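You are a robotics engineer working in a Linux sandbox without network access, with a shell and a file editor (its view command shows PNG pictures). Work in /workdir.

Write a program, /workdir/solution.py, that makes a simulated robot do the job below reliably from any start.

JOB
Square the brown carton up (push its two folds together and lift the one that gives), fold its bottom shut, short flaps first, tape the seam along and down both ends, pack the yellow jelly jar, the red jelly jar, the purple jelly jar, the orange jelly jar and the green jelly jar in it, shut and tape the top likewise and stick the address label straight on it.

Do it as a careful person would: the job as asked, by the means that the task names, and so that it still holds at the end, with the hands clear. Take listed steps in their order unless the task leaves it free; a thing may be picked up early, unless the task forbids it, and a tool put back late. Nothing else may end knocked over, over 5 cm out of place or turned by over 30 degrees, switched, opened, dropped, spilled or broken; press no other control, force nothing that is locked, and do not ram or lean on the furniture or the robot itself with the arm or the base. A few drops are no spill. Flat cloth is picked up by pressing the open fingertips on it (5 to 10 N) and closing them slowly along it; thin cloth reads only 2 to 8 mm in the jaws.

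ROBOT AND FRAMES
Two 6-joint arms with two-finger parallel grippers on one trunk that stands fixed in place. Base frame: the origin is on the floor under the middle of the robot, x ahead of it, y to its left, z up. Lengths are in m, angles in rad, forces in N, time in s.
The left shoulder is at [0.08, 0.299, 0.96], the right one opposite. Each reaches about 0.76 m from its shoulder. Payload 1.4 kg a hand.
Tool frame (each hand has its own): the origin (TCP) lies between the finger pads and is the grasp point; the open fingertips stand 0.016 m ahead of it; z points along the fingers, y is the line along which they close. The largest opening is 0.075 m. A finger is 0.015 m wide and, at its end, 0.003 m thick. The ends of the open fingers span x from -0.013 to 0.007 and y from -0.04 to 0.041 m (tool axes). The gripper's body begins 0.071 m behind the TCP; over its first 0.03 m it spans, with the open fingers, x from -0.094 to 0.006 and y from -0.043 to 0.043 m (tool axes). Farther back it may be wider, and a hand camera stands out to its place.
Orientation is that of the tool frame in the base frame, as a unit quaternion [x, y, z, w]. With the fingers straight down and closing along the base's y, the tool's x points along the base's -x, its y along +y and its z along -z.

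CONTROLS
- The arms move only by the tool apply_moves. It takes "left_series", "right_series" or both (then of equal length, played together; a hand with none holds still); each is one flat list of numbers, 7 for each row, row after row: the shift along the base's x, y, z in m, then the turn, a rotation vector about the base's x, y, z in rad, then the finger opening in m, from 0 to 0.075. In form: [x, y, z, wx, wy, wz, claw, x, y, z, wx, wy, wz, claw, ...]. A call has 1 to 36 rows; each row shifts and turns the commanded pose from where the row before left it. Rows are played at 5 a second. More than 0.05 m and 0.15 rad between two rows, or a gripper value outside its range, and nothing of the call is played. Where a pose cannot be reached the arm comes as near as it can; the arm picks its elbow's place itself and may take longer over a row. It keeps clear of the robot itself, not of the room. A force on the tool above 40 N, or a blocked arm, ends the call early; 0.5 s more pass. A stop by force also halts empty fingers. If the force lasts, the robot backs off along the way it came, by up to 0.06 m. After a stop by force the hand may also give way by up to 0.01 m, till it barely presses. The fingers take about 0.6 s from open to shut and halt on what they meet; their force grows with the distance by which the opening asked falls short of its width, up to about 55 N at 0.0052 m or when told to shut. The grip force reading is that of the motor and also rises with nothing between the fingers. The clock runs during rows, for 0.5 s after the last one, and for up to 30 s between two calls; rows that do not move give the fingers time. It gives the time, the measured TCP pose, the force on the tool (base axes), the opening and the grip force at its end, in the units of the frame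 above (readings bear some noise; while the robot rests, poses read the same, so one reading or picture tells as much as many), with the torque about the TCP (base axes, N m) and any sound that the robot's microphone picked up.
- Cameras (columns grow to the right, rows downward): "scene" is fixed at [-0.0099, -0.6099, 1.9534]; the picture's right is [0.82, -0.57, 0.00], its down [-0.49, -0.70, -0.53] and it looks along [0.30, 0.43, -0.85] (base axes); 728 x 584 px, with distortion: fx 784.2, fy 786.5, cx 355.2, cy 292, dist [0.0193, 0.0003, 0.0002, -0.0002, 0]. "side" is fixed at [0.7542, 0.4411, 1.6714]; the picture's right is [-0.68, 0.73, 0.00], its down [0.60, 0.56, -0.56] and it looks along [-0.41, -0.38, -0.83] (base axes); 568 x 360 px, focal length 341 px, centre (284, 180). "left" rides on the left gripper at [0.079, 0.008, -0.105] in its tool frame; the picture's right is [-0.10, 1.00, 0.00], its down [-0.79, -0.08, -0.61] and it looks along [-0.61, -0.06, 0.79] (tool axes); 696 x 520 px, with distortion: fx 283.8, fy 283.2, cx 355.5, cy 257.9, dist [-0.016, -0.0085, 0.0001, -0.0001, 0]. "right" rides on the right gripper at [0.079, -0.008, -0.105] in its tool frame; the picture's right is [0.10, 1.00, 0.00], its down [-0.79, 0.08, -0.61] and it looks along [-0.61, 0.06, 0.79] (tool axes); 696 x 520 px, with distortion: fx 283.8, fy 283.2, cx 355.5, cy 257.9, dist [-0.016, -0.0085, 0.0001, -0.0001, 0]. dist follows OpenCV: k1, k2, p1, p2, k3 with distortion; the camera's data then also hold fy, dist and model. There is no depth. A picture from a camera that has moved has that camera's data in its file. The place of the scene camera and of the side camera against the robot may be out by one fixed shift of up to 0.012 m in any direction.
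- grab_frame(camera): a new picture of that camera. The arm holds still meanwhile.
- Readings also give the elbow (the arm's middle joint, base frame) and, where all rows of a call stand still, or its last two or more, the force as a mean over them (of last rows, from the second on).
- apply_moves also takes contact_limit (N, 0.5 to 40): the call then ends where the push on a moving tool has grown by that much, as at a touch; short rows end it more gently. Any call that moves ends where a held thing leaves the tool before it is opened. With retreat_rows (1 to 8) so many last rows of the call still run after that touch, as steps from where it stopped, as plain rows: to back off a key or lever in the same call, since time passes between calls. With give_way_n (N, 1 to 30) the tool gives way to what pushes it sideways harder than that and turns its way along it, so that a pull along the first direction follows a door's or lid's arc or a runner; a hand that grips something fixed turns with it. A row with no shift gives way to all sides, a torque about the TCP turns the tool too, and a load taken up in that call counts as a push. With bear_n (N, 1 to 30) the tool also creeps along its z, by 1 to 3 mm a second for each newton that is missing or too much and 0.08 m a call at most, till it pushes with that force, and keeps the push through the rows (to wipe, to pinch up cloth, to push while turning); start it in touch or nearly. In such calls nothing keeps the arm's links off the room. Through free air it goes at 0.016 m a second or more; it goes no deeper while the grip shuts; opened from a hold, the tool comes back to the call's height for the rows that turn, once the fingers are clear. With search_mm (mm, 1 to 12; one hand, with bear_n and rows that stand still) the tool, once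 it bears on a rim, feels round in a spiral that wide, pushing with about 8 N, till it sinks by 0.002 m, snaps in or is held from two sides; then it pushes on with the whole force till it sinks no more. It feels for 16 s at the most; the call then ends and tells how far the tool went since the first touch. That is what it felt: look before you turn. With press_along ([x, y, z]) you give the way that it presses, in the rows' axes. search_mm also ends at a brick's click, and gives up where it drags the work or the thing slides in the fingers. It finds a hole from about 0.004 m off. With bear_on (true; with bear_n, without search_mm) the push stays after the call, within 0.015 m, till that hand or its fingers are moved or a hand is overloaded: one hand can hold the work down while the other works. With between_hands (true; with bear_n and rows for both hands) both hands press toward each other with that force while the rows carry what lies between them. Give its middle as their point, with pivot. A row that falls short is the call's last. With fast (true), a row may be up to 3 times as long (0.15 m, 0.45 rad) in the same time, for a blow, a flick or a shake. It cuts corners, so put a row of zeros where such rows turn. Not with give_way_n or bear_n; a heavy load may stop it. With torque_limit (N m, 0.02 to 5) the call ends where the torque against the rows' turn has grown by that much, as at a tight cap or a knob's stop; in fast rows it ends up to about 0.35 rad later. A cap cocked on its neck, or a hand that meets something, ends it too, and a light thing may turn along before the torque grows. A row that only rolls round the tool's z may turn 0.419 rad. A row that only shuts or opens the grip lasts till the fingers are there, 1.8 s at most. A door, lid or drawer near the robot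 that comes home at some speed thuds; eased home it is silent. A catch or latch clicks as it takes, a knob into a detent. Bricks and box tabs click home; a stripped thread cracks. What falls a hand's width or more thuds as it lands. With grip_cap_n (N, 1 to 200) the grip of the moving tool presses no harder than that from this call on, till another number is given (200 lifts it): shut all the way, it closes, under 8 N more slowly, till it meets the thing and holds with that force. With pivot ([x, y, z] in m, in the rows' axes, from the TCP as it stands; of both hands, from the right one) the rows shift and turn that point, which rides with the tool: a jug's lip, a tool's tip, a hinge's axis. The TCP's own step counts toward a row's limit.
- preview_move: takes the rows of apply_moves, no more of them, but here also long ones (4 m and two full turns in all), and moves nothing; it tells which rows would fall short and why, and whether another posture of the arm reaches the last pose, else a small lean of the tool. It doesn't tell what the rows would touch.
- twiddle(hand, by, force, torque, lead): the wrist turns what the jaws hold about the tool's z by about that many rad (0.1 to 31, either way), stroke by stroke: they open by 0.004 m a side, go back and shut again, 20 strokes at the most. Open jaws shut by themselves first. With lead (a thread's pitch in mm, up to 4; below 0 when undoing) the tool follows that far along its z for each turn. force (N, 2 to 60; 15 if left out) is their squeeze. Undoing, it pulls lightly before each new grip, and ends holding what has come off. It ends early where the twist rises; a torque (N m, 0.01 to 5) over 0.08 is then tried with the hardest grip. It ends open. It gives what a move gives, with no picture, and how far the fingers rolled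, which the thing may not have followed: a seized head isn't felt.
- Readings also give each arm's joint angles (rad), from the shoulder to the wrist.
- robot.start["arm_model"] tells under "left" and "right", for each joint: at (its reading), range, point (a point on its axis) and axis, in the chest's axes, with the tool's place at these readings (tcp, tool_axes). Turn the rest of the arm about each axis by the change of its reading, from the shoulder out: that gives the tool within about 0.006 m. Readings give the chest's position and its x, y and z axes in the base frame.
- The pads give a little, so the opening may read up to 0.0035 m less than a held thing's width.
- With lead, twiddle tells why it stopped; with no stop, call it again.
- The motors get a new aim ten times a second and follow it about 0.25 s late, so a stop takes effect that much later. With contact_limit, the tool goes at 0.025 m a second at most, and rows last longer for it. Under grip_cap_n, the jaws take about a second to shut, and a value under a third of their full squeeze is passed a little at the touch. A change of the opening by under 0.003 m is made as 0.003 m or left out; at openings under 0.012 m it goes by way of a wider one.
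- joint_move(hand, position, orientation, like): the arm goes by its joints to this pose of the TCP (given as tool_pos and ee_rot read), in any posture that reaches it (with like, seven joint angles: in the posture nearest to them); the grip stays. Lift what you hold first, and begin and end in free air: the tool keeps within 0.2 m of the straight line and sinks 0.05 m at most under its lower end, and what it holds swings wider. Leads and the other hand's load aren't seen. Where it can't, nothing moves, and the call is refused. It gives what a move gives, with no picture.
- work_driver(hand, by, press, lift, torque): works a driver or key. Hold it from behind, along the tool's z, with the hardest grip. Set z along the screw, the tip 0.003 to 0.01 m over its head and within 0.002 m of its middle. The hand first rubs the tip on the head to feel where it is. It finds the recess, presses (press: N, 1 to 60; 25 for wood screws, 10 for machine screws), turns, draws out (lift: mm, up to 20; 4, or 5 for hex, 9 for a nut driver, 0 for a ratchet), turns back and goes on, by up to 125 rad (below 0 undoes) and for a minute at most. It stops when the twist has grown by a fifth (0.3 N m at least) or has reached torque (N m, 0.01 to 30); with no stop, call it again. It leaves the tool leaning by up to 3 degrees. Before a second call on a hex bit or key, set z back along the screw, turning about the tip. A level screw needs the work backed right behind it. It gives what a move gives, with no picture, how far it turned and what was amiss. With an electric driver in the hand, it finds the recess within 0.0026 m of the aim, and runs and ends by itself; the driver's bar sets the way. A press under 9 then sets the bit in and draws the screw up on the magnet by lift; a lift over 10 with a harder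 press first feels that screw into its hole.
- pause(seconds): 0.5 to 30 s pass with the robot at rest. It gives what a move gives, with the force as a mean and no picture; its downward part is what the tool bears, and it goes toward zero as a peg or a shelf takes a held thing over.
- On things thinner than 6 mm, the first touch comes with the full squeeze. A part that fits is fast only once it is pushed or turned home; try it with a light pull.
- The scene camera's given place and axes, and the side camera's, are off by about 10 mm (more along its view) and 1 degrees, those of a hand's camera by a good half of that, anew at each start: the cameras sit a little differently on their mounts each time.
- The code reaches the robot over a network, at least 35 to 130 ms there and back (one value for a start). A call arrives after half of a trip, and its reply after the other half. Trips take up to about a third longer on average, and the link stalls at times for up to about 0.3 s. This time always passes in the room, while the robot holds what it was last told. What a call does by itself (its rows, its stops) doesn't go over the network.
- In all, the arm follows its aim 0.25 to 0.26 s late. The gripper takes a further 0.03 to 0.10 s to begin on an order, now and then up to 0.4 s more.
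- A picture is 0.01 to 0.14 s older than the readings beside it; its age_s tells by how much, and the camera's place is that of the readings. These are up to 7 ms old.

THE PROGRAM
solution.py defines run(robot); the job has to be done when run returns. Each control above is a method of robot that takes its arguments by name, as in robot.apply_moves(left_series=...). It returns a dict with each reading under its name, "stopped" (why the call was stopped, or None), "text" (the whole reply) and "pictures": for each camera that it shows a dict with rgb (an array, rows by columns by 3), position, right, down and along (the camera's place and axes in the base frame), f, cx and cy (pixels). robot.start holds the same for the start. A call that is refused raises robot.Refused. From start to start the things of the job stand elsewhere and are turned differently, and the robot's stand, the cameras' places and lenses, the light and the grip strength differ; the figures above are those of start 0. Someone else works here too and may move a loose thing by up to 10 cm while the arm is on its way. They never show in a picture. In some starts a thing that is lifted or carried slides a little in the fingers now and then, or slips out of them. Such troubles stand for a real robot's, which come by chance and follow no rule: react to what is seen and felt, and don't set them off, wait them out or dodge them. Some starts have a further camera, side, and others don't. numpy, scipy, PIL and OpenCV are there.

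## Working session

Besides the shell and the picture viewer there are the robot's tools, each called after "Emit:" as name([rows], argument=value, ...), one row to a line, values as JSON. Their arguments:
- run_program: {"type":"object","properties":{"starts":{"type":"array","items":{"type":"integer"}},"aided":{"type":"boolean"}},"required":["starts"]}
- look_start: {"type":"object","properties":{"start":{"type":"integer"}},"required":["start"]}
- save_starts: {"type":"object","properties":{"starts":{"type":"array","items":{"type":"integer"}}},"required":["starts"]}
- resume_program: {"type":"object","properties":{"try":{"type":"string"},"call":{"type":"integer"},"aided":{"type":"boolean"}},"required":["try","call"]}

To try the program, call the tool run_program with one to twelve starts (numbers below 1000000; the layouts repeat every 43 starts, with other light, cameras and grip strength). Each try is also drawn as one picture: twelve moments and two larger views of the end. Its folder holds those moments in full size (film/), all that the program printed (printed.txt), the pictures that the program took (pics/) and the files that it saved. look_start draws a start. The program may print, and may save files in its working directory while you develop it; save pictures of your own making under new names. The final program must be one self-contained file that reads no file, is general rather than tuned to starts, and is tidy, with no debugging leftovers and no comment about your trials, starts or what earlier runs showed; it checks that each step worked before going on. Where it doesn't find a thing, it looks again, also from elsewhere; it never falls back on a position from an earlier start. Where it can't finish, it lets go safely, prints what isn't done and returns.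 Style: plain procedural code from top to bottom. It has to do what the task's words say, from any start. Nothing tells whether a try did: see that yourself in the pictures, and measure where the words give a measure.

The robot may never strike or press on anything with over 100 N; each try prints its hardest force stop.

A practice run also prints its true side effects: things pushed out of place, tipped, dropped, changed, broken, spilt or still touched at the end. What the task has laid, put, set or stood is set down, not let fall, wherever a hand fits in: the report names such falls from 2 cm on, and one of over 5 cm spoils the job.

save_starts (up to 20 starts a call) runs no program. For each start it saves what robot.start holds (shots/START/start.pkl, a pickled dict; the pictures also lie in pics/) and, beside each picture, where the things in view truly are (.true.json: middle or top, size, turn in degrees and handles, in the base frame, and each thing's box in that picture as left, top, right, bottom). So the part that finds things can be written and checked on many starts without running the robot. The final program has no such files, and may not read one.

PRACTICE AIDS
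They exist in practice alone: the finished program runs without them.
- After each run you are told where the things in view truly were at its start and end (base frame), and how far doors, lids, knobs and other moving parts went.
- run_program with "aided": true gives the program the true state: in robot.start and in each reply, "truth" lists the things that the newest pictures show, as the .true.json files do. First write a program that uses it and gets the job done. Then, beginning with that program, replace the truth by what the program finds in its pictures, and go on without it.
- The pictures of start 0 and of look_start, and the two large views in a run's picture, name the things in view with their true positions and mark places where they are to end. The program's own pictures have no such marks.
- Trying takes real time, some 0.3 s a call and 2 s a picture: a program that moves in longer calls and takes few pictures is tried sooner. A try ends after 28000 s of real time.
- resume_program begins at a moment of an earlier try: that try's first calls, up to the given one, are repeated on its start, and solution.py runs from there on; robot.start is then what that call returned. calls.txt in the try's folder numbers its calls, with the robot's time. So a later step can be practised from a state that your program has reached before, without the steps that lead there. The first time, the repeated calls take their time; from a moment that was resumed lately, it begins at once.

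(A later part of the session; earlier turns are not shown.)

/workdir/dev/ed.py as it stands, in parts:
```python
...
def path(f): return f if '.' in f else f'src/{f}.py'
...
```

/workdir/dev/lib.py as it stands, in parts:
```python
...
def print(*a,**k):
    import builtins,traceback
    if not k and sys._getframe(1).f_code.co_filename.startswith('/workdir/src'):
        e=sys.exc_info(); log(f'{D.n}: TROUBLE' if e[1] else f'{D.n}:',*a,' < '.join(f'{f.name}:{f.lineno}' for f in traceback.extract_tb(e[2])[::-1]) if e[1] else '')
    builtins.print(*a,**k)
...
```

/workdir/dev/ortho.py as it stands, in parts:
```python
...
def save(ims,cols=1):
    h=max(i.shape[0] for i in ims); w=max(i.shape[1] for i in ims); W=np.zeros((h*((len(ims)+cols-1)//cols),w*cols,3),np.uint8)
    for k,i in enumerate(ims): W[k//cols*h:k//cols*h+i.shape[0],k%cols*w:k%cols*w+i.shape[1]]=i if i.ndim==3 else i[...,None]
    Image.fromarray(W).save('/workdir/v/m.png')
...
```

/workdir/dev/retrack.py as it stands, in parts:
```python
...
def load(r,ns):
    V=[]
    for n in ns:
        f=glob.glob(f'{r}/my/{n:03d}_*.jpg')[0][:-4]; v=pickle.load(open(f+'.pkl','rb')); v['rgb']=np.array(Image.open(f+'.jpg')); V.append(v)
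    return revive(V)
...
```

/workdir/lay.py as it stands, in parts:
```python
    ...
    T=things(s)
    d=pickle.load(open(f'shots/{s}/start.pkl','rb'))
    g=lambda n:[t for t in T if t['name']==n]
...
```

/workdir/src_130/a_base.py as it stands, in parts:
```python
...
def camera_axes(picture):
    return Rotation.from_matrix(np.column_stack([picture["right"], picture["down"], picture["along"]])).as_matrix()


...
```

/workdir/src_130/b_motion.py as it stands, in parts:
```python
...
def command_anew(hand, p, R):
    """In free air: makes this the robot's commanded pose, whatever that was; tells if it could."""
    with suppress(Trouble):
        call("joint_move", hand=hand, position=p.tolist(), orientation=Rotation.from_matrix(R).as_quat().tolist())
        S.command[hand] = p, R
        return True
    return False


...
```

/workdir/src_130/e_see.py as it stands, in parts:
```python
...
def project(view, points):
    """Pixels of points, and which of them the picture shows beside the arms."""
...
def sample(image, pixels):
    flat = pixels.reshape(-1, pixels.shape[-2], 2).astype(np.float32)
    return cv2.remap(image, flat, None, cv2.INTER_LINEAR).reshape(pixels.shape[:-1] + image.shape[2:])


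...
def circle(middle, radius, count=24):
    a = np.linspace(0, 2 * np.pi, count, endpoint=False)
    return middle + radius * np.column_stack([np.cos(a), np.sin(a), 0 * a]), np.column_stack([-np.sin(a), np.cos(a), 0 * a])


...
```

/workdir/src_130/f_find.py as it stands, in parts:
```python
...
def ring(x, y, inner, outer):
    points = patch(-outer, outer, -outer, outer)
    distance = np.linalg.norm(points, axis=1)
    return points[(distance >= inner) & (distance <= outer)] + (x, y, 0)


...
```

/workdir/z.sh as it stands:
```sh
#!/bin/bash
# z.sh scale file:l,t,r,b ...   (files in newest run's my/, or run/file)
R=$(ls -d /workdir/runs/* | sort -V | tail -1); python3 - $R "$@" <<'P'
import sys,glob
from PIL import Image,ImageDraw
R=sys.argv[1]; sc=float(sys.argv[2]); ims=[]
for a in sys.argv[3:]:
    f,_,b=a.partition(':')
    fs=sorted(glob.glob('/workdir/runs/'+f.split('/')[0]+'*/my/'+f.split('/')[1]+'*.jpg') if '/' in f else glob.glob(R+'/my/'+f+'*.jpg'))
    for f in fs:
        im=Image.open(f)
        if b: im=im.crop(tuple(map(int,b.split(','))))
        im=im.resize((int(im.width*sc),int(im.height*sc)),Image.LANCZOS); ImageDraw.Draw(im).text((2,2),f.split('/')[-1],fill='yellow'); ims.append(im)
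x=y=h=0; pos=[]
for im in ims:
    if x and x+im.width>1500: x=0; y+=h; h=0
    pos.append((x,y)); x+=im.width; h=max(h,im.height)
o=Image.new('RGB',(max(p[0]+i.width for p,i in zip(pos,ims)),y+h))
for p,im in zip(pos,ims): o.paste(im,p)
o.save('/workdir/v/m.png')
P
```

```bash
cd /workdir; cat src/f_find.py; ls dev; ls runs/130_start83/my | head -60 | tr '\n' ' '
```

```text
# ---------------------------------------------------------------- finding the things

TABLE_LOW, TABLE_HIGH = (0.2, -0.8), (0.8, 0.72)
# hue, its tolerance, least and most saturation, least and most brightness
COLOURS = {"yellow": (48, 9, 0.5, 1.2, 0.35, 1.2), "red": (-2, 15, 0.3, 1.2, 0.15, 1.2), "purple": (-62, 48, 0.15, 1.2, 0.08, 0.75),
           "orange": (25, 8, 0.48, 1.2, 0.4, 1.2), "green": (95, 30, 0.2, 1.2, 0.15, 1.2), "brown": (37, 20, 0.14, 0.65, 0.3, 1.2),
           "white": (0, 400, -1, 0.17, 0.55, 1.2), "dark": (0, 400, -1, 1.2, -1, 0.42)}


def colour_match(rgb, name):
    hue, tolerance, pale, vivid, dim, bright = COLOURS[name]
    h, s, v = cv2.split(cv2.cvtColor(rgb / 255, cv2.COLOR_RGB2HSV))
    margins = [(tolerance - abs((h - hue + 180) % 360 - 180)) / 4, (s - pale) / 0.1, (vivid - s) / 0.1, (v - dim) / 0.1, (bright - v) / 0.1]
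    return np.clip(0.5 + np.min(margins, axis=0), 0, 1)


def colour_layer(views, points, name):
    """How many of the views that show each point give it that colour, as a share."""
    total, count = 0, 0.3
    for view in views:
        pixels, shown = project(view, points)
        total, count = total + shown * colour_match(sample(view["smooth"], pixels), name), count + shown
    return total / count


def edge_layer(views, points):
    """How much of an edge the views agree on at each point, from 0 to 1."""
    top = consensus(views, points)
    slope = np.linalg.norm([ndimage.gaussian_filter(top, (0.8, 0.8, 0), order=o) for o in ((1, 0, 0), (0, 1, 0))], axis=(0, 3))
    return ndimage.gaussian_filter(slope ** 2 / (slope ** 2 + 4), 0.8)


def weighted(points, total):
    return np.column_stack([points[:, :2], np.full(len(points), total / len(points))])


def patch(x0, x1, y0, y1):
    return grid((x0 + 0.001, y0 + 0.001), (x1, y1), 0, 0.002).reshape(-1, 3)


def ring(x, y, inner, outer):
    points = patch(-outer, outer, -outer, outer)
    distance = np.linalg.norm(points, axis=1)
    return points[(distance >= inner) & (distance <= outer)] + (x, y, 0)


def window(near, z):
    return grid(*((TABLE_LOW, TABLE_HIGH) if near is None else (near[:2] - 0.3, near[:2] + 0.3)), z, 0.002)


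# The tape gun's frame: origin in the roller's middle, x away from the handle, y toward the roll, z along the roller.
# A jar's origin is in its foot; the label's is in its middle, with x toward the feeder's back.
GUN, LABEL, JARS = "tape gun", "address label", ("yellow", "red", "purple", "orange", "green")
ROLL, HANDLE = vec(-0.102, 0.0596, 0), (vec(-0.226, 0.0335, 0), np.eye(3), vec(0.063, 0.009, 0.0145))
JAR_RADIUS, JAR_HEIGHT, LABEL_HALF = 0.025, 0.065, vec(0.057, 0.038, 0)


def kind(height, edges, boxes, layer, patterns, yaws, spread, nudges=()):
    """How a thing lies on the table, its edges and body, and the colours that it shows from above at the layer's height."""
    return SimpleNamespace(height=height, edges=edges, boxes=boxes, layer=layer, patterns=patterns, yaws=yaws, spread=spread, nudges=nudges)


FEEDER_RIM = np.vstack([patch(-0.025, 0.075, 0.042, 0.056), patch(-0.025, 0.075, -0.056, -0.042), patch(0.062, 0.078, -0.042, 0.042)])
KINDS = {name: kind(0, [circle(EZ * JAR_HEIGHT, 0.0234), circle(EZ * 0.0525, 0.0234)], drum(EZ * JAR_HEIGHT / 2, 0.024, JAR_HEIGHT / 2), 0.064,
                    {name: [weighted(ring(0, 0, 0, 0.023), 0.8), weighted(ring(0, 0, 0.028, 0.038), -0.55)],
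                     "edge": [weighted(ring(0, 0, 0.021, 0.026), 0.6), weighted(ring(0, 0, 0, 0.016), -0.6)]}, [0], (0.005, 0.005, 0.001, 0.01))
         for name in JARS}
KINDS[GUN] = kind(0.029, [circle(ROLL + s * 0.025 * EZ, r, n) for s in (-1, 1) for r, n in ((0.053, 36), (0.0366, 24))]
                  + [circle(s * 0.025 * EZ, 0.011, 12) for s in (-1, 1)] + [box_edges([HANDLE], 3)],
                  [HANDLE] + drum(ROLL, 0.053, 0.025) + drum(0 * EZ, 0.011, 0.025), 0.05,
                  {"red": [weighted(ring(*ROLL[:2], 0, 0.034), 0.5), weighted(ring(*ROLL[:2], 0.04, 0.05), -0.4),
                           weighted(patch(-0.28, -0.17, 0.024, 0.042), 0.5), weighted(patch(-0.28, -0.17, -0.001, 0.011), -0.2),
                           weighted(patch(-0.28, -0.17, 0.055, 0.067), -0.2)]}, np.arange(-60, 61, 2), (0.01, 0.01, 0.002, 3),
                  [(ROLL - rot_z(rad(a)) @ ROLL, a) for a in (-8, -4, 4, 8)])
KINDS[LABEL] = kind(0.075, [box_edges([(0 * EZ, np.eye(3), LABEL_HALF)])], [(vec(0.026, 0, -0.039), np.eye(3), vec(0.059, 0.06, 0.036))], 0.075,
                    {"white": [weighted(patch(-0.055, 0.055, -0.036, 0.036), 0.6), weighted(FEEDER_RIM, -0.3)], "dark": [weighted(FEEDER_RIM, 0.4)]},
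                    np.arange(-70, 71, 2), (0.01, 0.01, 0.002, 3), [(0.006 * d, 0) for d in (EX, -EX, EY, -EY)])


def thing(name, p, R):
    overhang = [(0 * EZ, np.eye(3), LABEL_HALF + 0.003)] * (name == LABEL)
    return SimpleNamespace(p=p, R=R, boxes=boxes_at(p, R, KINDS[name].boxes + overhang))


def thing_outline(name, p, R):
    points, ways, boxes = outline_at(p, R, KINDS[name].edges, KINDS[name].boxes)
    return points, ways, boxes + (S.box.boxes if S.box and S.box.skew > 10 else [])


def lid_bonus(views, name, p):
    """A little for a lid at this place that has the jar's colour; much below zero if it has another jar's."""
    shares = {jar: colour_layer(views, (p + ring(0, 0, 0, 0.018) + JAR_HEIGHT * EZ)[None], jar).mean() for jar in JARS}
    lead = shares.pop(name) - max(shares.values())
    return min(0.15 * lead, 1.5 * (lead + 0.1))


def find_thing(views, name, last=None):
    """The thing where it stands on the table, or None; glare may hide its colour, so its last place is tried by its edges too."""
    sort, near = KINDS[name], last and last.p
    points = window(near, S.table + sort.layer)
    layers = [colour_layer(views, points, what) if what in COLOURS else edge_layer(views, points) for what in sort.patterns]
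    vacant = gaps(np.dstack([points[..., :2], points[..., 2] * 0 + S.table + 0.03, points[..., 2] * 0]), thing_boxes(name)) > 0.004
    pattern = [np.vstack(rows) for rows in sort.patterns.values()]
    peaks = best_matches([layer * vacant * (points[..., 0] < BACK + 0.05) for layer in layers], points, pattern, sort.yaws, 5)
    if last:
        peaks = [*peaks, (*last.p[:2], yaw_of(last.R), 0.35)]

    def fit(p, yaw, rough):
        x, score = fit_edges(views, lambda v: thing_outline(name, v[:3], rot_z(rad(v[3]))), [*p[:2], S.table + sort.height, yaw], sort.spread)
        return score + 0.5 * (rough - 0.4) + (name in JARS and lid_bonus(views, name, x[:3])), x[:3], x[3], rough

    _, p, yaw, rough = best = max((fit(peak[:2], *peak[2:]) for peak in peaks), key=lambda f: f[0])
    score, p, yaw, _ = max([best] + [fit(p + rot_z(rad(yaw)) @ by, yaw + a, rough) for by, a in sort.nudges], key=lambda f: f[0])
    note(name, round(score, 2), round(rough, 2))
    return thing(name, p, rot_z(rad(yaw))) if score - 0.5 * max(rough - 0.4, 0) > 0.45 else None


def carton_outline(box):
    return *box_edges(box.boxes), box.boxes


def numbers(box):
    return vec(*box.middle[:2], box.table, box.yaw, box.skew, *box.flaps)


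def remade(box, x):
    return carton(*x[:5], x[5:], box.stance, box.under)


def fit_carton(views, box, spread):
    x, score = fit_edges(views, lambda v: carton_outline(remade(box, v)), numbers(box), spread)
    return remade(box, x), score


def find_flat_carton(views, table, table_spread):
    edges, _, boxes = carton_outline(carton(0, 0, 0, 0, 2, [0] * 4, LYING, 0))
    lines = edges[~hidden(edges, EZ, boxes)]
    pattern = [np.vstack([weighted(lines, 1), weighted(np.vstack([lines + 0.009 * c for c in CORNERS[::2]]), -1)]),
               weighted(patch(-0.185, 0.185, -0.125, 0.125), 0.6)]
    points = window(None, table + 0.009)
    layers = [edge_layer(views, points), colour_layer(views, points, "brown")]
    fits = [fit_carton(views, carton(x, y, table, yaw, 2, [0] * 4, LYING, 0), [0.01, 0.01, table_spread, 2] + [0.1] * 5)
            for x, y, yaw, _ in best_matches(layers, points, pattern, np.arange(-150, -29, 1.5), 3)]
    box, score = max(fits, key=lambda fit: fit[1])
    note("flat", round(score, 2))
    return box if score > 0.45 else None


def place_scene_camera(view):
    """Learns the fixed camera's errors from the edges of the things that the hands' cameras have found."""
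    parts = [carton_outline(S.box)] + [thing_outline(name, t.p, t.R) for name, t in S.things.items()]
    points, ways, boxes = np.vstack([p[0] for p in parts]), np.vstack([p[1] for p in parts]), [b for p in parts for b in p[2]]
    shown = ~hidden(points, view["place"], boxes)
    points, ways, middle = points[shown] - view["place"], ways[shown], S.box.middle - view["place"]

    def seen_as(x):
        """x: the camera's shift, then its turn beyond that which keeps it on the carton."""
        Q = turn(x[3:] - np.cross(middle, x[:3]) / (middle @ middle))
        return view["place"] + (points - x[:3]) @ Q, ways @ Q, [], Q

    trials = [np.r_[0, 0, 0, view["axes"] @ (a, b, 0)] for a in np.arange(-0.04, 0.041, 0.005) for b in np.arange(-0.04, 0.041, 0.005)]
    trials.sort(key=lambda x: -agreement([view], seen_as(x)[:3], 3))
    x, score = max((fit_edges([view], lambda v: seen_as(v)[:3], x, [0.02] * 6, (5, 4, 3, 3, 2, 2, 1.5, 1.2)) for x in trials[:6]), key=lambda fit: fit[1])
    S.errors[SCENE] = np.r_[x[:3], rotvec(seen_as(x)[3])]
    note("scene", round(score, 2), S.errors[SCENE])


def shrunk(view, by):
    smooth, free = (cv2.resize(a.astype(np.float32), None, fx=1 / by, fy=1 / by, interpolation=cv2.INTER_AREA) for a in (view["smooth"], view["free"]))
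    return dict(view, smooth=smooth, free=free > 0.99, f=view["f"] / by, fy=view.get("fy", view["f"]) / by,
                cx=(view["cx"] + 0.5) / by - 0.5, cy=(view["cy"] + 0.5) / by - 0.5)


def follow_carton(views, box, place, yaw, skew, flaps):
    """The carton that the pictures show near the expected one, given how far each of its measures may be off."""
    spread = vec(place, place, 0.0015 if box.stance == LYING else 0.0002, yaw, skew, *np.broadcast_to(flaps, 4)) + 1e-4
    rough = [shrunk(v, 3) if v["hand"] in HANDS else v for v in views]

    def worth(x, pictures, tolerance):
        return agreement(pictures, carton_outline(remade(box, x)), tolerance) - 0.002 * (((x - numbers(box)) / spread) ** 2).sum()

    def fit(x, pictures, scales):
        return fit_edges(pictures, lambda v: carton_outline(remade(box, v)), x, np.minimum(spread, [0.01, 0.01, 1, 3, 4, 5, 5, 5, 5]), scales)[0]

    def with_best_flaps(x, pictures):
        for k in 5 + np.flatnonzero(spread[5:] > 2):
            trials = [np.r_[x[:k], a, x[k + 1:]] for a in numbers(box)[k] + np.arange(-2.5 * spread[k], 2.5 * spread[k], 3) if -20 < a < 109]
            x = max([x] + trials, key=lambda t: worth(t, pictures, 1.5))
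        return x

    starts = numbers(box) + spread * np.random.default_rng(0).normal(size=(int(20 + 6000 * place), 9)) * vec(1, 1, 0, 1, 1, 0, 0, 0, 0)
    starts = sorted([numbers(box), *starts], key=lambda x: -worth(x, rough, 4))[:8]
    starts = sorted((fit(x, rough, (4, 3, 2, 1.5)) for x in starts), key=lambda x: -worth(x, rough, 1.5))[:3]
    fits = [fit(fit(with_best_flaps(x, rough), rough, (2, 1.5)), views, (3, 2, 1.5, 1.2)) for x in starts]
    x = max(fits, key=lambda t: worth(t, views, 1.5))
    return remade(box, x), agreement(views, carton_outline(remade(box, x)))
__pycache__
allq.py
ba.py
ba3.py
blk.py
cam.py
chk1.py
data.py
dry.py
ed.py
exp1.py
fit.py
flapscan.py
gauge.py
geo.py
gunk.py
ho.py
kin.py
kp.py
layouts.py
lib.py
lib0.py
mont.py
ortho.py
post.py
prof.py
quick.py
resid.py
retrack.py
search1.py
search2.py
search3.py
search4.py
search5.py
search6.py
search7.py
sol.sh
steps.sh
t.py
t1.py
t2.py
t3.py
t4.py
t5.py
t6.py
003_left.jpg 003_left.pkl 004_right.jpg 004_right.pkl 007_left.jpg 007_left.pkl 008_right.jpg 008_right.pkl 011_left.jpg 011_left.pkl 012_right.jpg 012_right.pkl 015_left.jpg 015_left.pkl 016_right.jpg 016_right.pkl 019_left.jpg 019_left.pkl 020_right.jpg 020_right.pkl 023_left.jpg 023_left.pkl 024_right.jpg 024_right.pkl 027_left.jpg 027_left.pkl 028_right.jpg 028_right.pkl 031_left.jpg 031_left.pkl 032_right.jpg 032_right.pkl 035_left.jpg 035_left.pkl 036_right.jpg 036_right.pkl 039_left.jpg 039_left.pkl 042_left.jpg 042_left.pkl 045_left.jpg 045_left.pkl 048_left.jpg 048_left.pkl 051_left.jpg 051_left.pkl 054_left.jpg 054_left.pkl 058_right.jpg 058_right.pkl 061_right.jpg 061_right.pkl 064_right.jpg 064_right.pkl 067_right.jpg 067_right.pkl 070_right.jpg 070_right.pkl 073_right.jpg 073_right.pkl 
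```

```bash
cd /workdir; cat src/e_see.py
```

```text
# ---------------------------------------------------------------- seeing

def project(view, points):
    """Pixels of points, and which of them the picture shows beside the arms."""
    local = (points - view["place"]) @ view["axes"]
    xy = local[..., :2] / np.maximum(local[..., 2:], 0.02)
    K, dist = lens(view)
    r2 = np.minimum((xy * xy).sum(-1, keepdims=True), 3)
    pixels = xy * (1 + dist[0] * r2 + dist[1] * r2 * r2) * (K[0, 0], K[1, 1]) + K[:2, 2]
    index = np.clip(pixels + 0.5, 0, np.array(view["free"].shape[::-1]) - 1).astype(int)
    return pixels, view["free"][index[..., 1], index[..., 0]] & (local[..., 2] > 0.03)


def free_pixels(view):
    """Where neither the arms nor the picture's border are in the way."""
    free = np.zeros(view["rgb"].shape[:2], np.uint8)
    free[4:-4, 4:-4] = 1
    around = np.vstack([np.eye(3), -np.eye(3), CORNERS / np.sqrt(3)])
    outlines = [project(dict(view, free=free), ball[:3] + around * (ball[3] * 1.1 + 0.002))[0] for ball in view["arms"]
                if (ball[:3] - view["place"]) @ view["axes"][:, 2] > ball[3] + 0.02]
    if view["hand"] in HANDS:
        errors = S.errors[view["hand"]]
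        tool = dict(view, place=view["mount"][0] + errors[6:9], axes=turn(errors[9:]) @ view["mount"][1], free=free)
        inner, outer = view["claw"] / 2 - 0.003, view["claw"] / 2 + 0.004
        finger = np.array([(0.009, inner, 0.017), (0.009, outer + 0.002, 0.017), (-0.012, inner, 0.017), (-0.09, inner, -0.04),
                           (-0.09, outer + 0.03, -0.04), (0.01, outer + 0.032, -0.038), (0.01, inner, -0.05), (0.01, outer + 0.03, -0.055)])
        palm = np.array([(x, y, z) for x in (-0.094, 0.01) for y in (-0.055, 0.055) for z in (-0.04, -0.085)])
        outlines += [project(tool, part)[0] for part in (finger, finger * (1, -1, 1), palm)]
    for outline in outlines:
        cv2.fillConvexPoly(free, cv2.convexHull(outline.astype(np.int32)), 0)
    return free > 0


def sample(image, pixels):
    flat = pixels.reshape(-1, pixels.shape[-2], 2).astype(np.float32)
    return cv2.remap(image, flat, None, cv2.INTER_LINEAR).reshape(pixels.shape[:-1] + image.shape[2:])


def grid(low, high, z, step):
    x, y = np.meshgrid(np.arange(low[0], high[0], step), np.arange(low[1], high[1], step), indexing="ij")
    return np.stack([x, y, np.full_like(x, z)], -1)


def consensus(views, points):
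    """For each point the median colour over the views that show it; zero where none does."""
    layers, count = np.zeros((len(views), *points.shape), np.float32), 0
    for view, layer in zip(views, layers):
        pixels, shown = project(view, points)
        layer[:] = np.where(shown[..., None], sample(view["smooth"], pixels), np.inf)
        count = count + shown[None, ..., None]
    layers.sort(axis=0)
    middle = np.take_along_axis(layers, np.maximum(count - 1, 0) // 2, 0) + np.take_along_axis(layers, count // 2, 0)
    return np.where(count > 0, middle / 2, 0)[0]


# An outline is a set of points on edges, the edges' directions, and boxes that can hide them.

CORNERS = np.array([(a, b, c) for a in (-1, 1) for b in (-1, 1) for c in (-1, 1)], float)
ALONG_EDGE = np.array([-0.75, -0.45, -0.15, 0.15, 0.45, 0.75])
EDGE_POINTS = np.array([np.roll([t, a, b], k) for k in range(3) for a in (-1, 1) for b in (-1, 1) for t in ALONG_EDGE])
EDGE_WAYS = np.repeat(np.eye(3), 4 * len(ALONG_EDGE), axis=0)


def box_edges(boxes, sides=2):
    count = 4 * len(ALONG_EDGE) * sides
    return (np.vstack([m + (EDGE_POINTS[:count] * half) @ A.T for m, A, half in boxes]),
            np.vstack([EDGE_WAYS[:count] @ A.T for _, A, _ in boxes]))


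def circle(middle, radius, count=24):
    a = np.linspace(0, 2 * np.pi, count, endpoint=False)
    return middle + radius * np.column_stack([np.cos(a), np.sin(a), 0 * a]), np.column_stack([-np.sin(a), np.cos(a), 0 * a])


def drum(middle, radius, half_height):
    """Boxes that fill an upright cylinder."""
    return [(middle, rot_z(a), vec(0.92 * radius, 0.38 * radius, half_height)) for a in np.arange(4) * np.pi / 4]


def outline_at(p, R, edges, boxes):
    return np.vstack([e[0] for e in edges]) @ R.T + p, np.vstack([e[1] for e in edges]) @ R.T, boxes_at(p, R, boxes)


def boxes_at(p, R, boxes):
    return [(p + R @ middle, R @ axes, half) for middle, axes, half in boxes]


def hidden(points, eye, boxes):
    out = np.zeros(len(points), bool)
    for middle, axes, half in boxes:
        start, way = (points - middle) @ axes, (eye - points) @ axes + 1e-9
        a, b = (0.0003 - half - start) / way, (half - 0.0003 - start) / way
        out |= np.maximum(np.minimum(a, b).max(1), 0) < np.minimum(np.maximum(a, b).min(1), 1)
    return out


def across_edges(view, outline, reach):
    """The outline's visible points: which they are, their pixels, the normals there, and how much edge lies along these."""
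    points, ways, boxes = outline
    pixels, shown = project(view, points)
    along = project(view, points + 0.001 * ways)[0] - pixels
    length = np.linalg.norm(along, axis=1, keepdims=True)
    keep = np.flatnonzero(shown & (length[:, 0] > 0.15) & ~hidden(points, view["place"], boxes))
    along = along[keep] / length[keep]
    normal = along[:, ::-1] * (1, -1)
    if not len(keep):
        return keep, pixels[keep], normal, np.zeros((0, 2 * reach + 1))
    line = pixels[keep, None] + np.arange(-reach - 1, reach + 2)[:, None] * normal[:, None]
    colours = np.array([sample(view["smooth"], line + t * along[:, None]) for t in (-4, -2, 0, 2, 4)])
    steps = colours[:, :, 2:] - colours[:, :, :-2]
    strength = np.maximum(np.linalg.norm(steps.mean(0), axis=2) - np.linalg.norm(steps.std(0), axis=2), 0)
    index = np.clip(line[:, 1:-1], 0, np.array(view["free"].shape[::-1]) - 1).astype(int)
    return keep, pixels[keep], normal, strength * view["free"][index[..., 1], index[..., 0]]


def support(views, outline, tolerance=1.5):
    """Which points lie on an edge in the pictures (0 to 1), summed over the views, and in how many they are visible."""
    found, visible = np.zeros((2, len(outline[0])))
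    reach = int(2 * tolerance) + 1
    for view in views:
        keep, _, _, strength = across_edges(view, outline, reach + 1)
        found[keep] += (edge_peaks(strength) * np.exp(-0.5 * (np.arange(-reach, reach + 1) / tolerance) ** 2)).max(1, initial=0)
        visible[keep] += 1
    return found, visible


def edge_peaks(strength):
    inner = strength[:, 1:-1]
    return inner ** 2 / (inner ** 2 + 36) * (inner >= np.maximum(strength[:, :-2], strength[:, 2:]))


def agreement(views, outline, tolerance=1.5):
    found, visible = support(views, outline, tolerance)
    return found.sum() / (visible.sum() + 5)


def fit_edges(views, shape, x, spread, scales=(4, 3, 3, 2, 1.5, 1.2)):
    """Tunes the numbers x, each about as far as its spread, till shape(x) lies on the pictures' edges."""
    x0, spread = np.array(x, float), np.array(spread, float)
    z = np.zeros(len(x0))
    for scale in scales:
        outline = shape(x0 + z * spread)
        moved = np.array([shape(x0 + (z + 0.01 * d) * spread)[0] for d in np.eye(len(z))])
        reach = int(2.5 * scale) + 1
        offsets, slopes, peaks = np.arange(-reach, reach + 1), [], []
        for view in views:
            keep, pixels, normal, strength = across_edges(view, outline, reach + 1)
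            slopes.append(np.einsum("kni,ni->nk", project(view, moved[:, keep])[0] - pixels, normal) / 0.01)
            peaks.append(edge_peaks(strength))
        slopes, peaks, change = np.vstack(slopes), np.vstack(peaks), np.zeros(len(z))
        for _ in range(4):
            weight = peaks * np.exp(-0.5 * ((offsets - (slopes @ change)[:, None]) / scale) ** 2)
            weight /= (weight.sum(1, keepdims=True) + 0.25) * (scale + 2) ** 2
            change = np.linalg.solve(slopes.T @ (slopes * weight.sum(1, keepdims=True)) + np.eye(len(z)), slopes.T @ (weight @ offsets) - z)
        z += change
    return x0 + z * spread, agreement(views, shape(x0 + z * spread))


def best_matches(layers, points, pattern, yaws, count):
    """Slides and turns a pattern (for each top-down layer, rows of x, y and weight); gives x, y, yaw and score of its best places."""
    step = points[1, 0, 0] - points[0, 0, 0]
    size = int(max(np.hypot(*rows[:, :2].T).max() for rows in pattern) / step) + 2
    best, best_yaw = np.full((2, *points.shape[:2]), -1.0)
    for yaw in yaws:
        score = 0
        for layer, rows in zip(layers, pattern):
            kernel = np.zeros((2 * size + 1, 2 * size + 1), np.float32)
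            np.add.at(kernel, tuple(np.round(rows[:, :2] @ rot_z(rad(yaw))[:2, :2].T / step).astype(int).T + size), rows[:, 2])
            score = score + cv2.filter2D(layer.astype(np.float32), -1, kernel, borderType=cv2.BORDER_CONSTANT)
        best_yaw[score > best], best = yaw, np.maximum(best, score)
    peaks = np.dstack([points[..., :2], best_yaw, best])[best == ndimage.maximum_filter(best, 7)]
    return peaks[np.argsort(-peaks[:, 3])[:count]]
```

```bash
cd /workdir; grep survey runs/130_start83/log.txt | cut -c1-250 | head -3; grep -h "survey" runs/130_start*/log.txt | grep -v TROUBLE | cut -c1-120 | sort -u | head -20; cat dev/retrack.py | head -30; ./z.sh 0.7 130_start83/004 130_start83/008 130_start83/012 130_start83/024 130_start83/028 130_start83/032
```

```text
116: survey 0.68 0.93 0.96 1.07 1.12 1.26 1.04 0.41 0.41 [-2 0 0 -1 1 0] [-1 0 0 2 0 -1]
116: TROUBLE survey: not found: orange jar survey:46 < survey:112 < persist:61
245: survey 0.35 0.34 [-2 0 0 -1 1 -3] [-1 0 0 2 0 1]
116: survey 0.68 0.93 0.96 1.07 1.12 1.26 1.04 0.41 0.41 [-2 0 0 -1 1 0] [-1 0 0 2 0 -1]
245: survey 0.35 0.34 [-2 0 0 -1 1 -3] [-1 0 0 2 0 1]
371: survey 0.33 0.33 [-2 0 0 -1 1 -3] [-1 0 0 2 0 1]
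40: survey 0.65 0.86 0.92 1.09 1.1 0.97 1.05 0.78 0.76 [2 0 0 5 0 3] [1 0 0 2 2 2]
40: survey 0.66 0.92 1.12 1.11 1.17 1.06 1.27 1.16 0.75 [ 0 0 0 3 -1 -3] [ 0 0 0 3 1 -1]
40: survey 0.67 0.94 1.03 1.08 0.97 1.17 1.16 1.0 0.8 [ 0 0 0 2 1 -2] [ 2 0 0 1 -3 2]
40: survey 0.67 0.94 1.04 1.18 1.27 1.12 1.23 1.07 0.77 [ 1 0 0 -4 -3 -4] [-1 0 0 -2 0 -2]
40: survey 0.68 0.93 0.99 1.09 1.14 1.21 0.87 1.11 0.77 [2 0 0 2 1 2] [ 2 0 0 -5 1 1]
40: survey 0.7 0.92 1.01 1.13 1.07 1.2 1.01 0.98 0.77 [0 0 0 2 1 1] [ 2 0 0 0 -4 0]
40: survey 0.7 0.92 1.07 1.12 1.09 1.18 1.07 1.17 0.77 [-3 0 0 -4 0 0] [-3 0 1 1 1 0]
40: survey 0.7 0.95 1.02 1.15 1.08 1.09 1.22 1.11 0.77 [ 0 0 0 1 -1 -2] [ 0 0 0 0 3 -3]
40: survey 0.7 0.95 1.07 1.07 1.1 1.14 1.08 1.08 0.78 [2 0 0 2 1 1] [ 3 0 0 -4 0 0]
40: survey 0.71 0.92 1.0 0.96 0.99 1.12 1.08 0.82 0.82 [-1 0 0 0 -2 4] [-1 0 0 3 0 0]
40: survey 0.72 0.85 0.99 1.08 1.18 1.08 0.95 0.9 0.78 [-1 0 0 0 2 3] [-1 0 0 1 0 3]
497: survey 0.34 0.34 [-2 0 0 -1 1 -3] [-1 0 0 2 0 3]
623: survey 0.33 0.33 [-2 0 0 -1 1 -3] [-1 0 0 2 0 1]
752: survey 0.35 0.34 [-2 0 0 -1 1 -3] [-1 0 0 2 0 1]
881: survey 0.36 0.33 [-2 0 0 -1 1 -3] [-1 0 0 2 0 2]
"retrack.py RUN call flapspread : repeat a carton fit offline"
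import sys; sys.path.insert(0,'/workdir/dev')
from post import *
import lib
def views_of(r,n):
    files,box,spread,b,tr,t2m=pickle.load(open(f'{r}/my/{n:03d}_track.pkl','rb')); V=[]
    for f in files:
        f=r+'/my/'+os.path.basename(f); v=pickle.load(open(f+'.pkl','rb')); v['rgb']=np.array(Image.open(f+'.jpg')); V.append(v)
    return revive(V),box,spread,b,tr
def draw(V,outs,name='/workdir/v/m.png',scale=0.7):
    ims=[]
    for v in V:
        im=v['rgb'].copy()
        for o,c in zip(outs,((0,255,0),(255,0,255))):
            k,px,_,_=across_edges(v,o,2)
            for p in px: cv2.circle(im,tuple(int(x) for x in p),2,c,-1)
        ims.append(cv2.resize(im[:520],None,fx=scale,fy=scale))
    Image.fromarray(np.hstack(ims)).save(name)
def load(r,ns):
    V=[]
    for n in ns:
        f=glob.glob(f'{r}/my/{n:03d}_*.jpg')[0][:-4]; v=pickle.load(open(f+'.pkl','rb')); v['rgb']=np.array(Image.open(f+'.jpg')); V.append(v)
    return revive(V)
def zoom(v,outs,at,half=60,k=5):
    c=project(v,at)[0].astype(int); l,t=np.maximum(c-half,0); im=cv2.resize(v['rgb'][t:t+2*half,l:l+2*half],None,fx=k,fy=k,interpolation=cv2.INTER_CUBIC)
    for o,col in zip(outs,((0,255,0),(255,0,255),(0,255,255))):
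        for p in across_edges(v,o,2)[1]: cv2.circle(im,tuple(int(x) for x in (p-(l,t)+0.5)*k),2,col,-1)
    return im
if __name__=='__main__':
    r,H,P=opened(sys.argv[1]); n=int(sys.argv[2]); state(H,P,n); V,box,spread,b,tr=views_of(r,n); S.reply['truth']=tr
```

View /workdir/v/m.png

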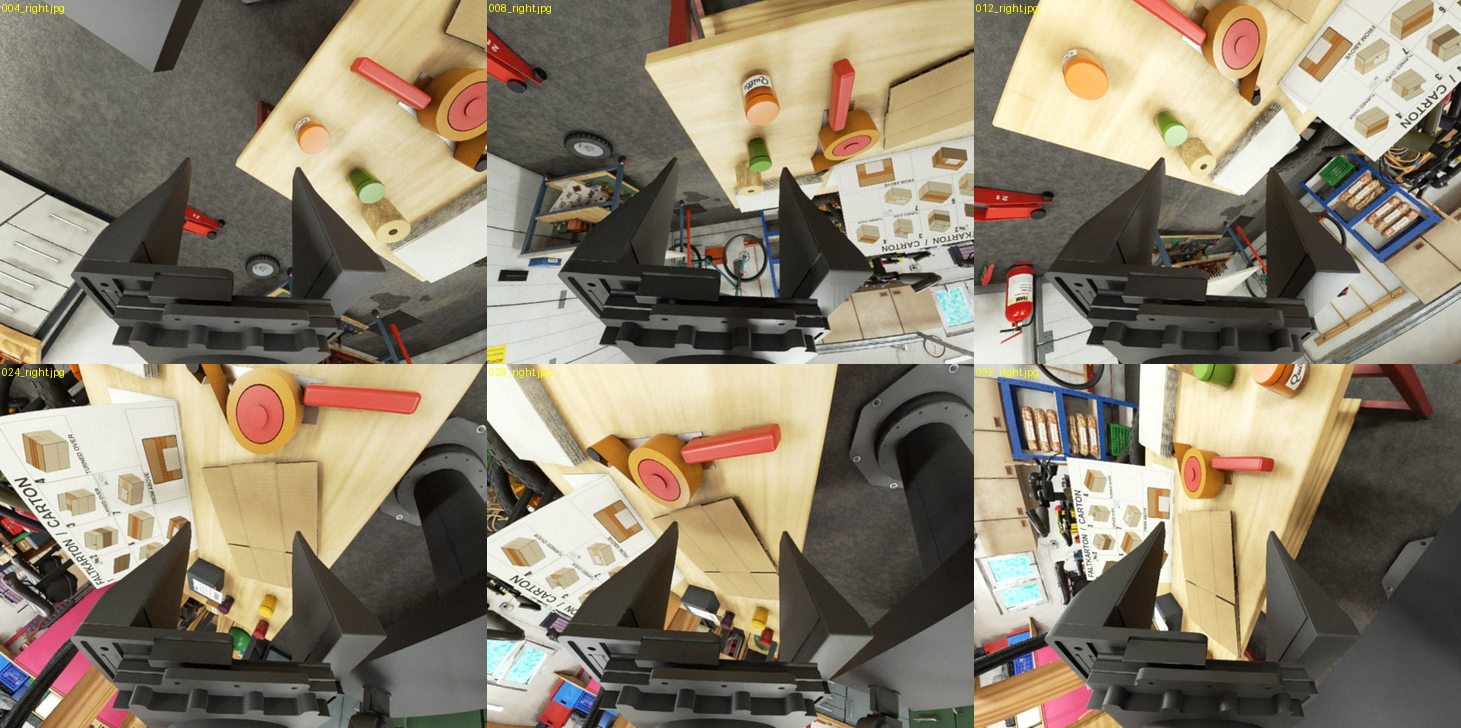

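Emit:
save_starts(starts=[1000,1001,1002,1003,1004,1005,1006,1007,1008,1009,1010,1011,1012,1013,1014,1015,1016,1017,1018,1019])

```text
shots/1000: start.pkl, pics/000_scene.true.json, pics/000_right.true.json, pics/000_left.true.json, pics/000_side.true.json
shots/1001: start.pkl, pics/000_scene.true.json, pics/000_right.true.json, pics/000_left.true.json, pics/000_side.true.json
shots/1002: start.pkl, pics/000_scene.true.json, pics/000_right.true.json, pics/000_left.true.json, pics/000_side.true.json
shots/1003: start.pkl, pics/000_scene.true.json, pics/000_right.true.json, pics/000_left.true.json, pics/000_side.true.json
shots/1004: start.pkl, pics/000_scene.true.json, pics/000_right.true.json, pics/000_left.true.json, pics/000_side.true.json
shots/1005: start.pkl, pics/000_scene.true.json, pics/000_right.true.json, pics/000_left.true.json, pics/000_side.true.json
shots/1006: start.pkl, pics/000_scene.true.json, pics/000_right.true.json, pics/000_left.true.json, pics/000_side.true.json
shots/1007: start.pkl, pics/000_scene.true.json, pics/000_right.true.json, pics/000_left.true.json, pics/000_side.true.json
shots/1008: start.pkl, pics/000_scene.true.json, pics/000_right.true.json, pics/000_left.true.json, pics/000_side.true.json
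shots/1009: start.pkl, pics/000_scene.true.json, pics/000_right.true.json, pics/000_left.true.json, pics/000_side.true.json
shots/1010: start.pkl, pics/000_scene.true.json, pics/000_right.true.json, pics/000_left.true.json, pics/000_side.true.json
shots/1011: start.pkl, pics/000_scene.true.json, pics/000_right.true.json, pics/000_left.true.json, pics/000_side.true.json
shots/1012: start.pkl, pics/000_scene.true.json, pics/000_right.true.json, pics/000_left.true.json, pics/000_side.true.json
shots/1013: start.pkl, pics/000_scene.true.json, pics/000_right.true.json, pics/000_left.true.json, pics/000_side.true.json
shots/1014: start.pkl, pics/000_scene.true.json, pics/000_right.true.json, pics/000_left.true.json, pics/000_side.true.json
shots/1015: start.pkl, pics/000_scene.true.json, pics/000_right.true.json, pics/000_left.true.json, pics/000_side.true.json
shots/1016: start.pkl, pics/000_scene.true.json, pics/000_right.true.json, pics/000_left.true.json, pics/000_side.true.json
shots/1017: start.pkl, pics/000_scene.true.json, pics/000_right.true.json, pics/000_left.true.json, pics/000_side.true.json
shots/1018: start.pkl, pics/000_scene.true.json, pics/000_right.true.json, pics/000_left.true.json, pics/000_side.true.json
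shots/1019: start.pkl, pics/000_scene.true.json, pics/000_right.true.json, pics/000_left.true.json, pics/000_side.true.json
```

```bash
cd /workdir; ls shots/1000 shots/1000/pics; python3 -c "
import json;d=json.load(open(__import__('glob').glob('shots/1000/pics/*left.true.json')[0]));print(str(d)[:1200])"; du -sh shots; cat dev/post.py | head -30
```

```text
shots/1000:
pics
start.pkl

shots/1000/pics:
000_left.json
000_left.png
000_left.true.json
000_right.json
000_right.png
000_right.true.json
000_scene.json
000_scene.png
000_scene.true.json
000_side.json
000_side.png
000_side.true.json
{'time_s': 0.0, 'things': [{'name': 'brown carton', 'centre': [0.451, -0.089, 0.742], 'size': [0.22, 0.101, 0.004], 'yaw': -65.0, 'tilt': 0, 'foot_top_z': [0.74, 0.744], 'box': [39, 236, 107, 288]}, {'name': 'jelly jar', 'centre': [0.49, 0.249, 0.772], 'size': [0.05, 0.05, 0.065], 'yaw': 179.0, 'tilt': 0, 'foot_top_z': [0.74, 0.805]}, {'name': 'brown carton inside', 'top': [0.411, -0.108, 0.819], 'size': [0.208, 0.138], 'yaw': -65.0}, {'name': 'jelly jar', 'centre': [0.51, 0.164, 0.772], 'size': [0.05, 0.05, 0.065], 'yaw': 16.0, 'tilt': 0, 'foot_top_z': [0.74, 0.805], 'box': [171, 297, 197, 322]}, {'name': 'jelly jar', 'centre': [0.524, 0.399, 0.772], 'size': [0.05, 0.05, 0.065], 'yaw': -92.0, 'tilt': 0, 'foot_top_z': [0.74, 0.805], 'box': [327, 294, 362, 347]}, {'name': 'jelly jar', 'centre': [0.424, -0.572, 0.772], 'size': [0.05, 0.05, 0.065], 'yaw': 8.0, 'tilt': 0, 'foot_top_z': [0.74, 0.805]}, {'name': 'jelly jar', 'centre': [0.514, -0.588, 0.772], 'size': [0.05, 0.05, 0.065], 'yaw': -95.0, 'tilt': 0, 'foot_top_z': [0.74, 0.805]}, {'name': 'address label', 'centre': [0.639, 0.22, 0.815], 'size': [0.076, 0.114, 0.0], 'yaw': -62.0, 'tilt': 0, 'foot_top_z': [0.814, 0.816], 'box': 
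372M	shots
"post.py RUN(e.g. 105_start17 or - for newest) from to : tips in the carton's frame (mm), miss from aim, forces, truth per call"
import sys; sys.path.insert(0,'/workdir/dev')
from lib import *
def stream(f):
    f=open(f,'rb')
    try:
        while 1: yield pickle.load(f)
    except EOFError: pass
def opened(r):
    r=sorted(glob.glob("/workdir/runs/"+("*" if r=="-" else r if "start" in r else r+"*")))[-1]
    return r,dict(stream(r+'/hist.pkl')),{x[0]:x[2:] for x in stream(r+'/replies.pkl')}
def state(H,P,n):
    vars(S).update(pickle.loads(H[n])); S.reply=P[max(k for k in P if k<=n)][0]
if __name__=='__main__':
    r,H,P=opened(sys.argv[1]); last={}
    for n in range(int(sys.argv[2]),int(sys.argv[3])+1):
        if n not in P or n not in H: continue
        state(H,P,n); o=f"{n} {P[n][1] if len(P[n])>1 else ''} "; b=ground(S.box) if S.box.stance == LYING and not os.environ.get('B') else S.box
        for h in HANDS:
            p,R=where(h); t=tip_in(b,h); a=(S.aim[h][0]+S.aim[h][1]@TIP-b.middle)@b.axes
            if h not in last or np.linalg.norm(p-last[h])>0.0007: o+=f"{h[0].upper()}{(t*1e3).round().astype(int)} e{((t-a)*1e3).round().astype(int)} r{np.degrees(np.linalg.norm(rotvec(R@S.aim[h][1].T))):.0f} F{(force(h)@b.axes).round().astype(int)} o{opening(h)*1e3:.0f} "
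            last[h]=p
        print(' '.join((o+'| '+terr(S.box)+' '+tsum()+(' STOP' if S.reply['stopped'] else '')+' '+str(S.reply.get('heard',''))).split()).replace('[ ','['))
```

```bash
cd /workdir; cat > dev/lids.py <<'E'
import sys; sys.path.insert(0,'/workdir/dev')
from lib import *
rows=[]; tiles={}
for d in sorted(glob.glob('/workdir/shots/*'),key=lambda s:int(s.split('/')[-1])):
    st=pickle.load(open(d+'/start.pkl','rb'))
    for cam in CAMERAS:
        v=dict(st['pictures'][cam]); v['place'],v['axes']=np.array(v['position']),camera_axes(v); v['free']=np.ones(v['rgb'].shape[:2],bool)
        T_=[t for t in json.load(open(f'{d}/pics/000_{cam}.true.json'))['things'] if t['name']=='jelly jar']
        if len(T_)!=5: continue
        for name,t in zip(JARS,T_):
            if 'box' not in t: continue
            l,tp,r,b=t['box']; c=np.array(t['centre']); H_,W=v['rgb'].shape[:2]
            if l<3 or tp<3 or r>W-4 or b>H_-4: continue
            rim=np.vstack([circle(c+z*EZ,0.025)[0] for z in(-0.0325,0.0325)]); px=project(v,rim)[0]; off=vec(l+r,tp+b)/2-(px.min(0)+px.max(0))/2
            if abs((px.max(0)-px.min(0))-(r-l,b-tp)).max()>0.3*(r-l): continue
            sm=v['rgb'].astype(np.float32)
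            lid=np.median(sample(sm,(project(v,c+0.0325*EZ+ring(0,0,0,0.013))[0]+off)[None])[0],0)
            tab=np.median(sample(sm,(project(v,c-0.0325*EZ+ring(0,0,0.04,0.06))[0]+off)[None])[0],0)
            rows.append((int(d.split('/')[-1]),cam,name,lid,tab))
pickle.dump(rows,open('/workdir/cache/lids.pkl','wb'))
hsv=lambda c:cv2.cvtColor(np.float32(c)[None,None]/255,cv2.COLOR_RGB2HSV)[0,0]
im=np.zeros((900,1500,3),np.uint8)+40
for s,cam,name,lid,tab in rows:
    for c,rad_,k in((tab,2,0),(lid,5,1)):
        h,sa,va=hsv(c); h=(h+90)%360-90
        x=int(np.interp(h,(-90,-20,70,150,270),(0,250,1150,1450,1500))); y=int(880-sa*860)
        cv2.circle(im,(x,y),rad_,tuple(int(u) for u in c),-1 if cam!=SCENE else 1)
        if k: cv2.putText(im,name[0],(x+4,y),0,0.35,(255,255,255))
for h in range(-20,71,10): x=int(np.interp(h,(-20,70),(250,1150))); cv2.putText(im,str(h),(x-8,895),0,0.4,(255,255,255)); cv2.line(im,(x,0),(x,880),(70,70,70))
for s in range(10): cv2.putText(im,str(s/10),(0,int(880-s*86)),0,0.4,(255,255,255))
Image.fromarray(im).save('/workdir/v/m.png'); print(len(rows))
E
python3 dev/lids.py
```

```text
529
```

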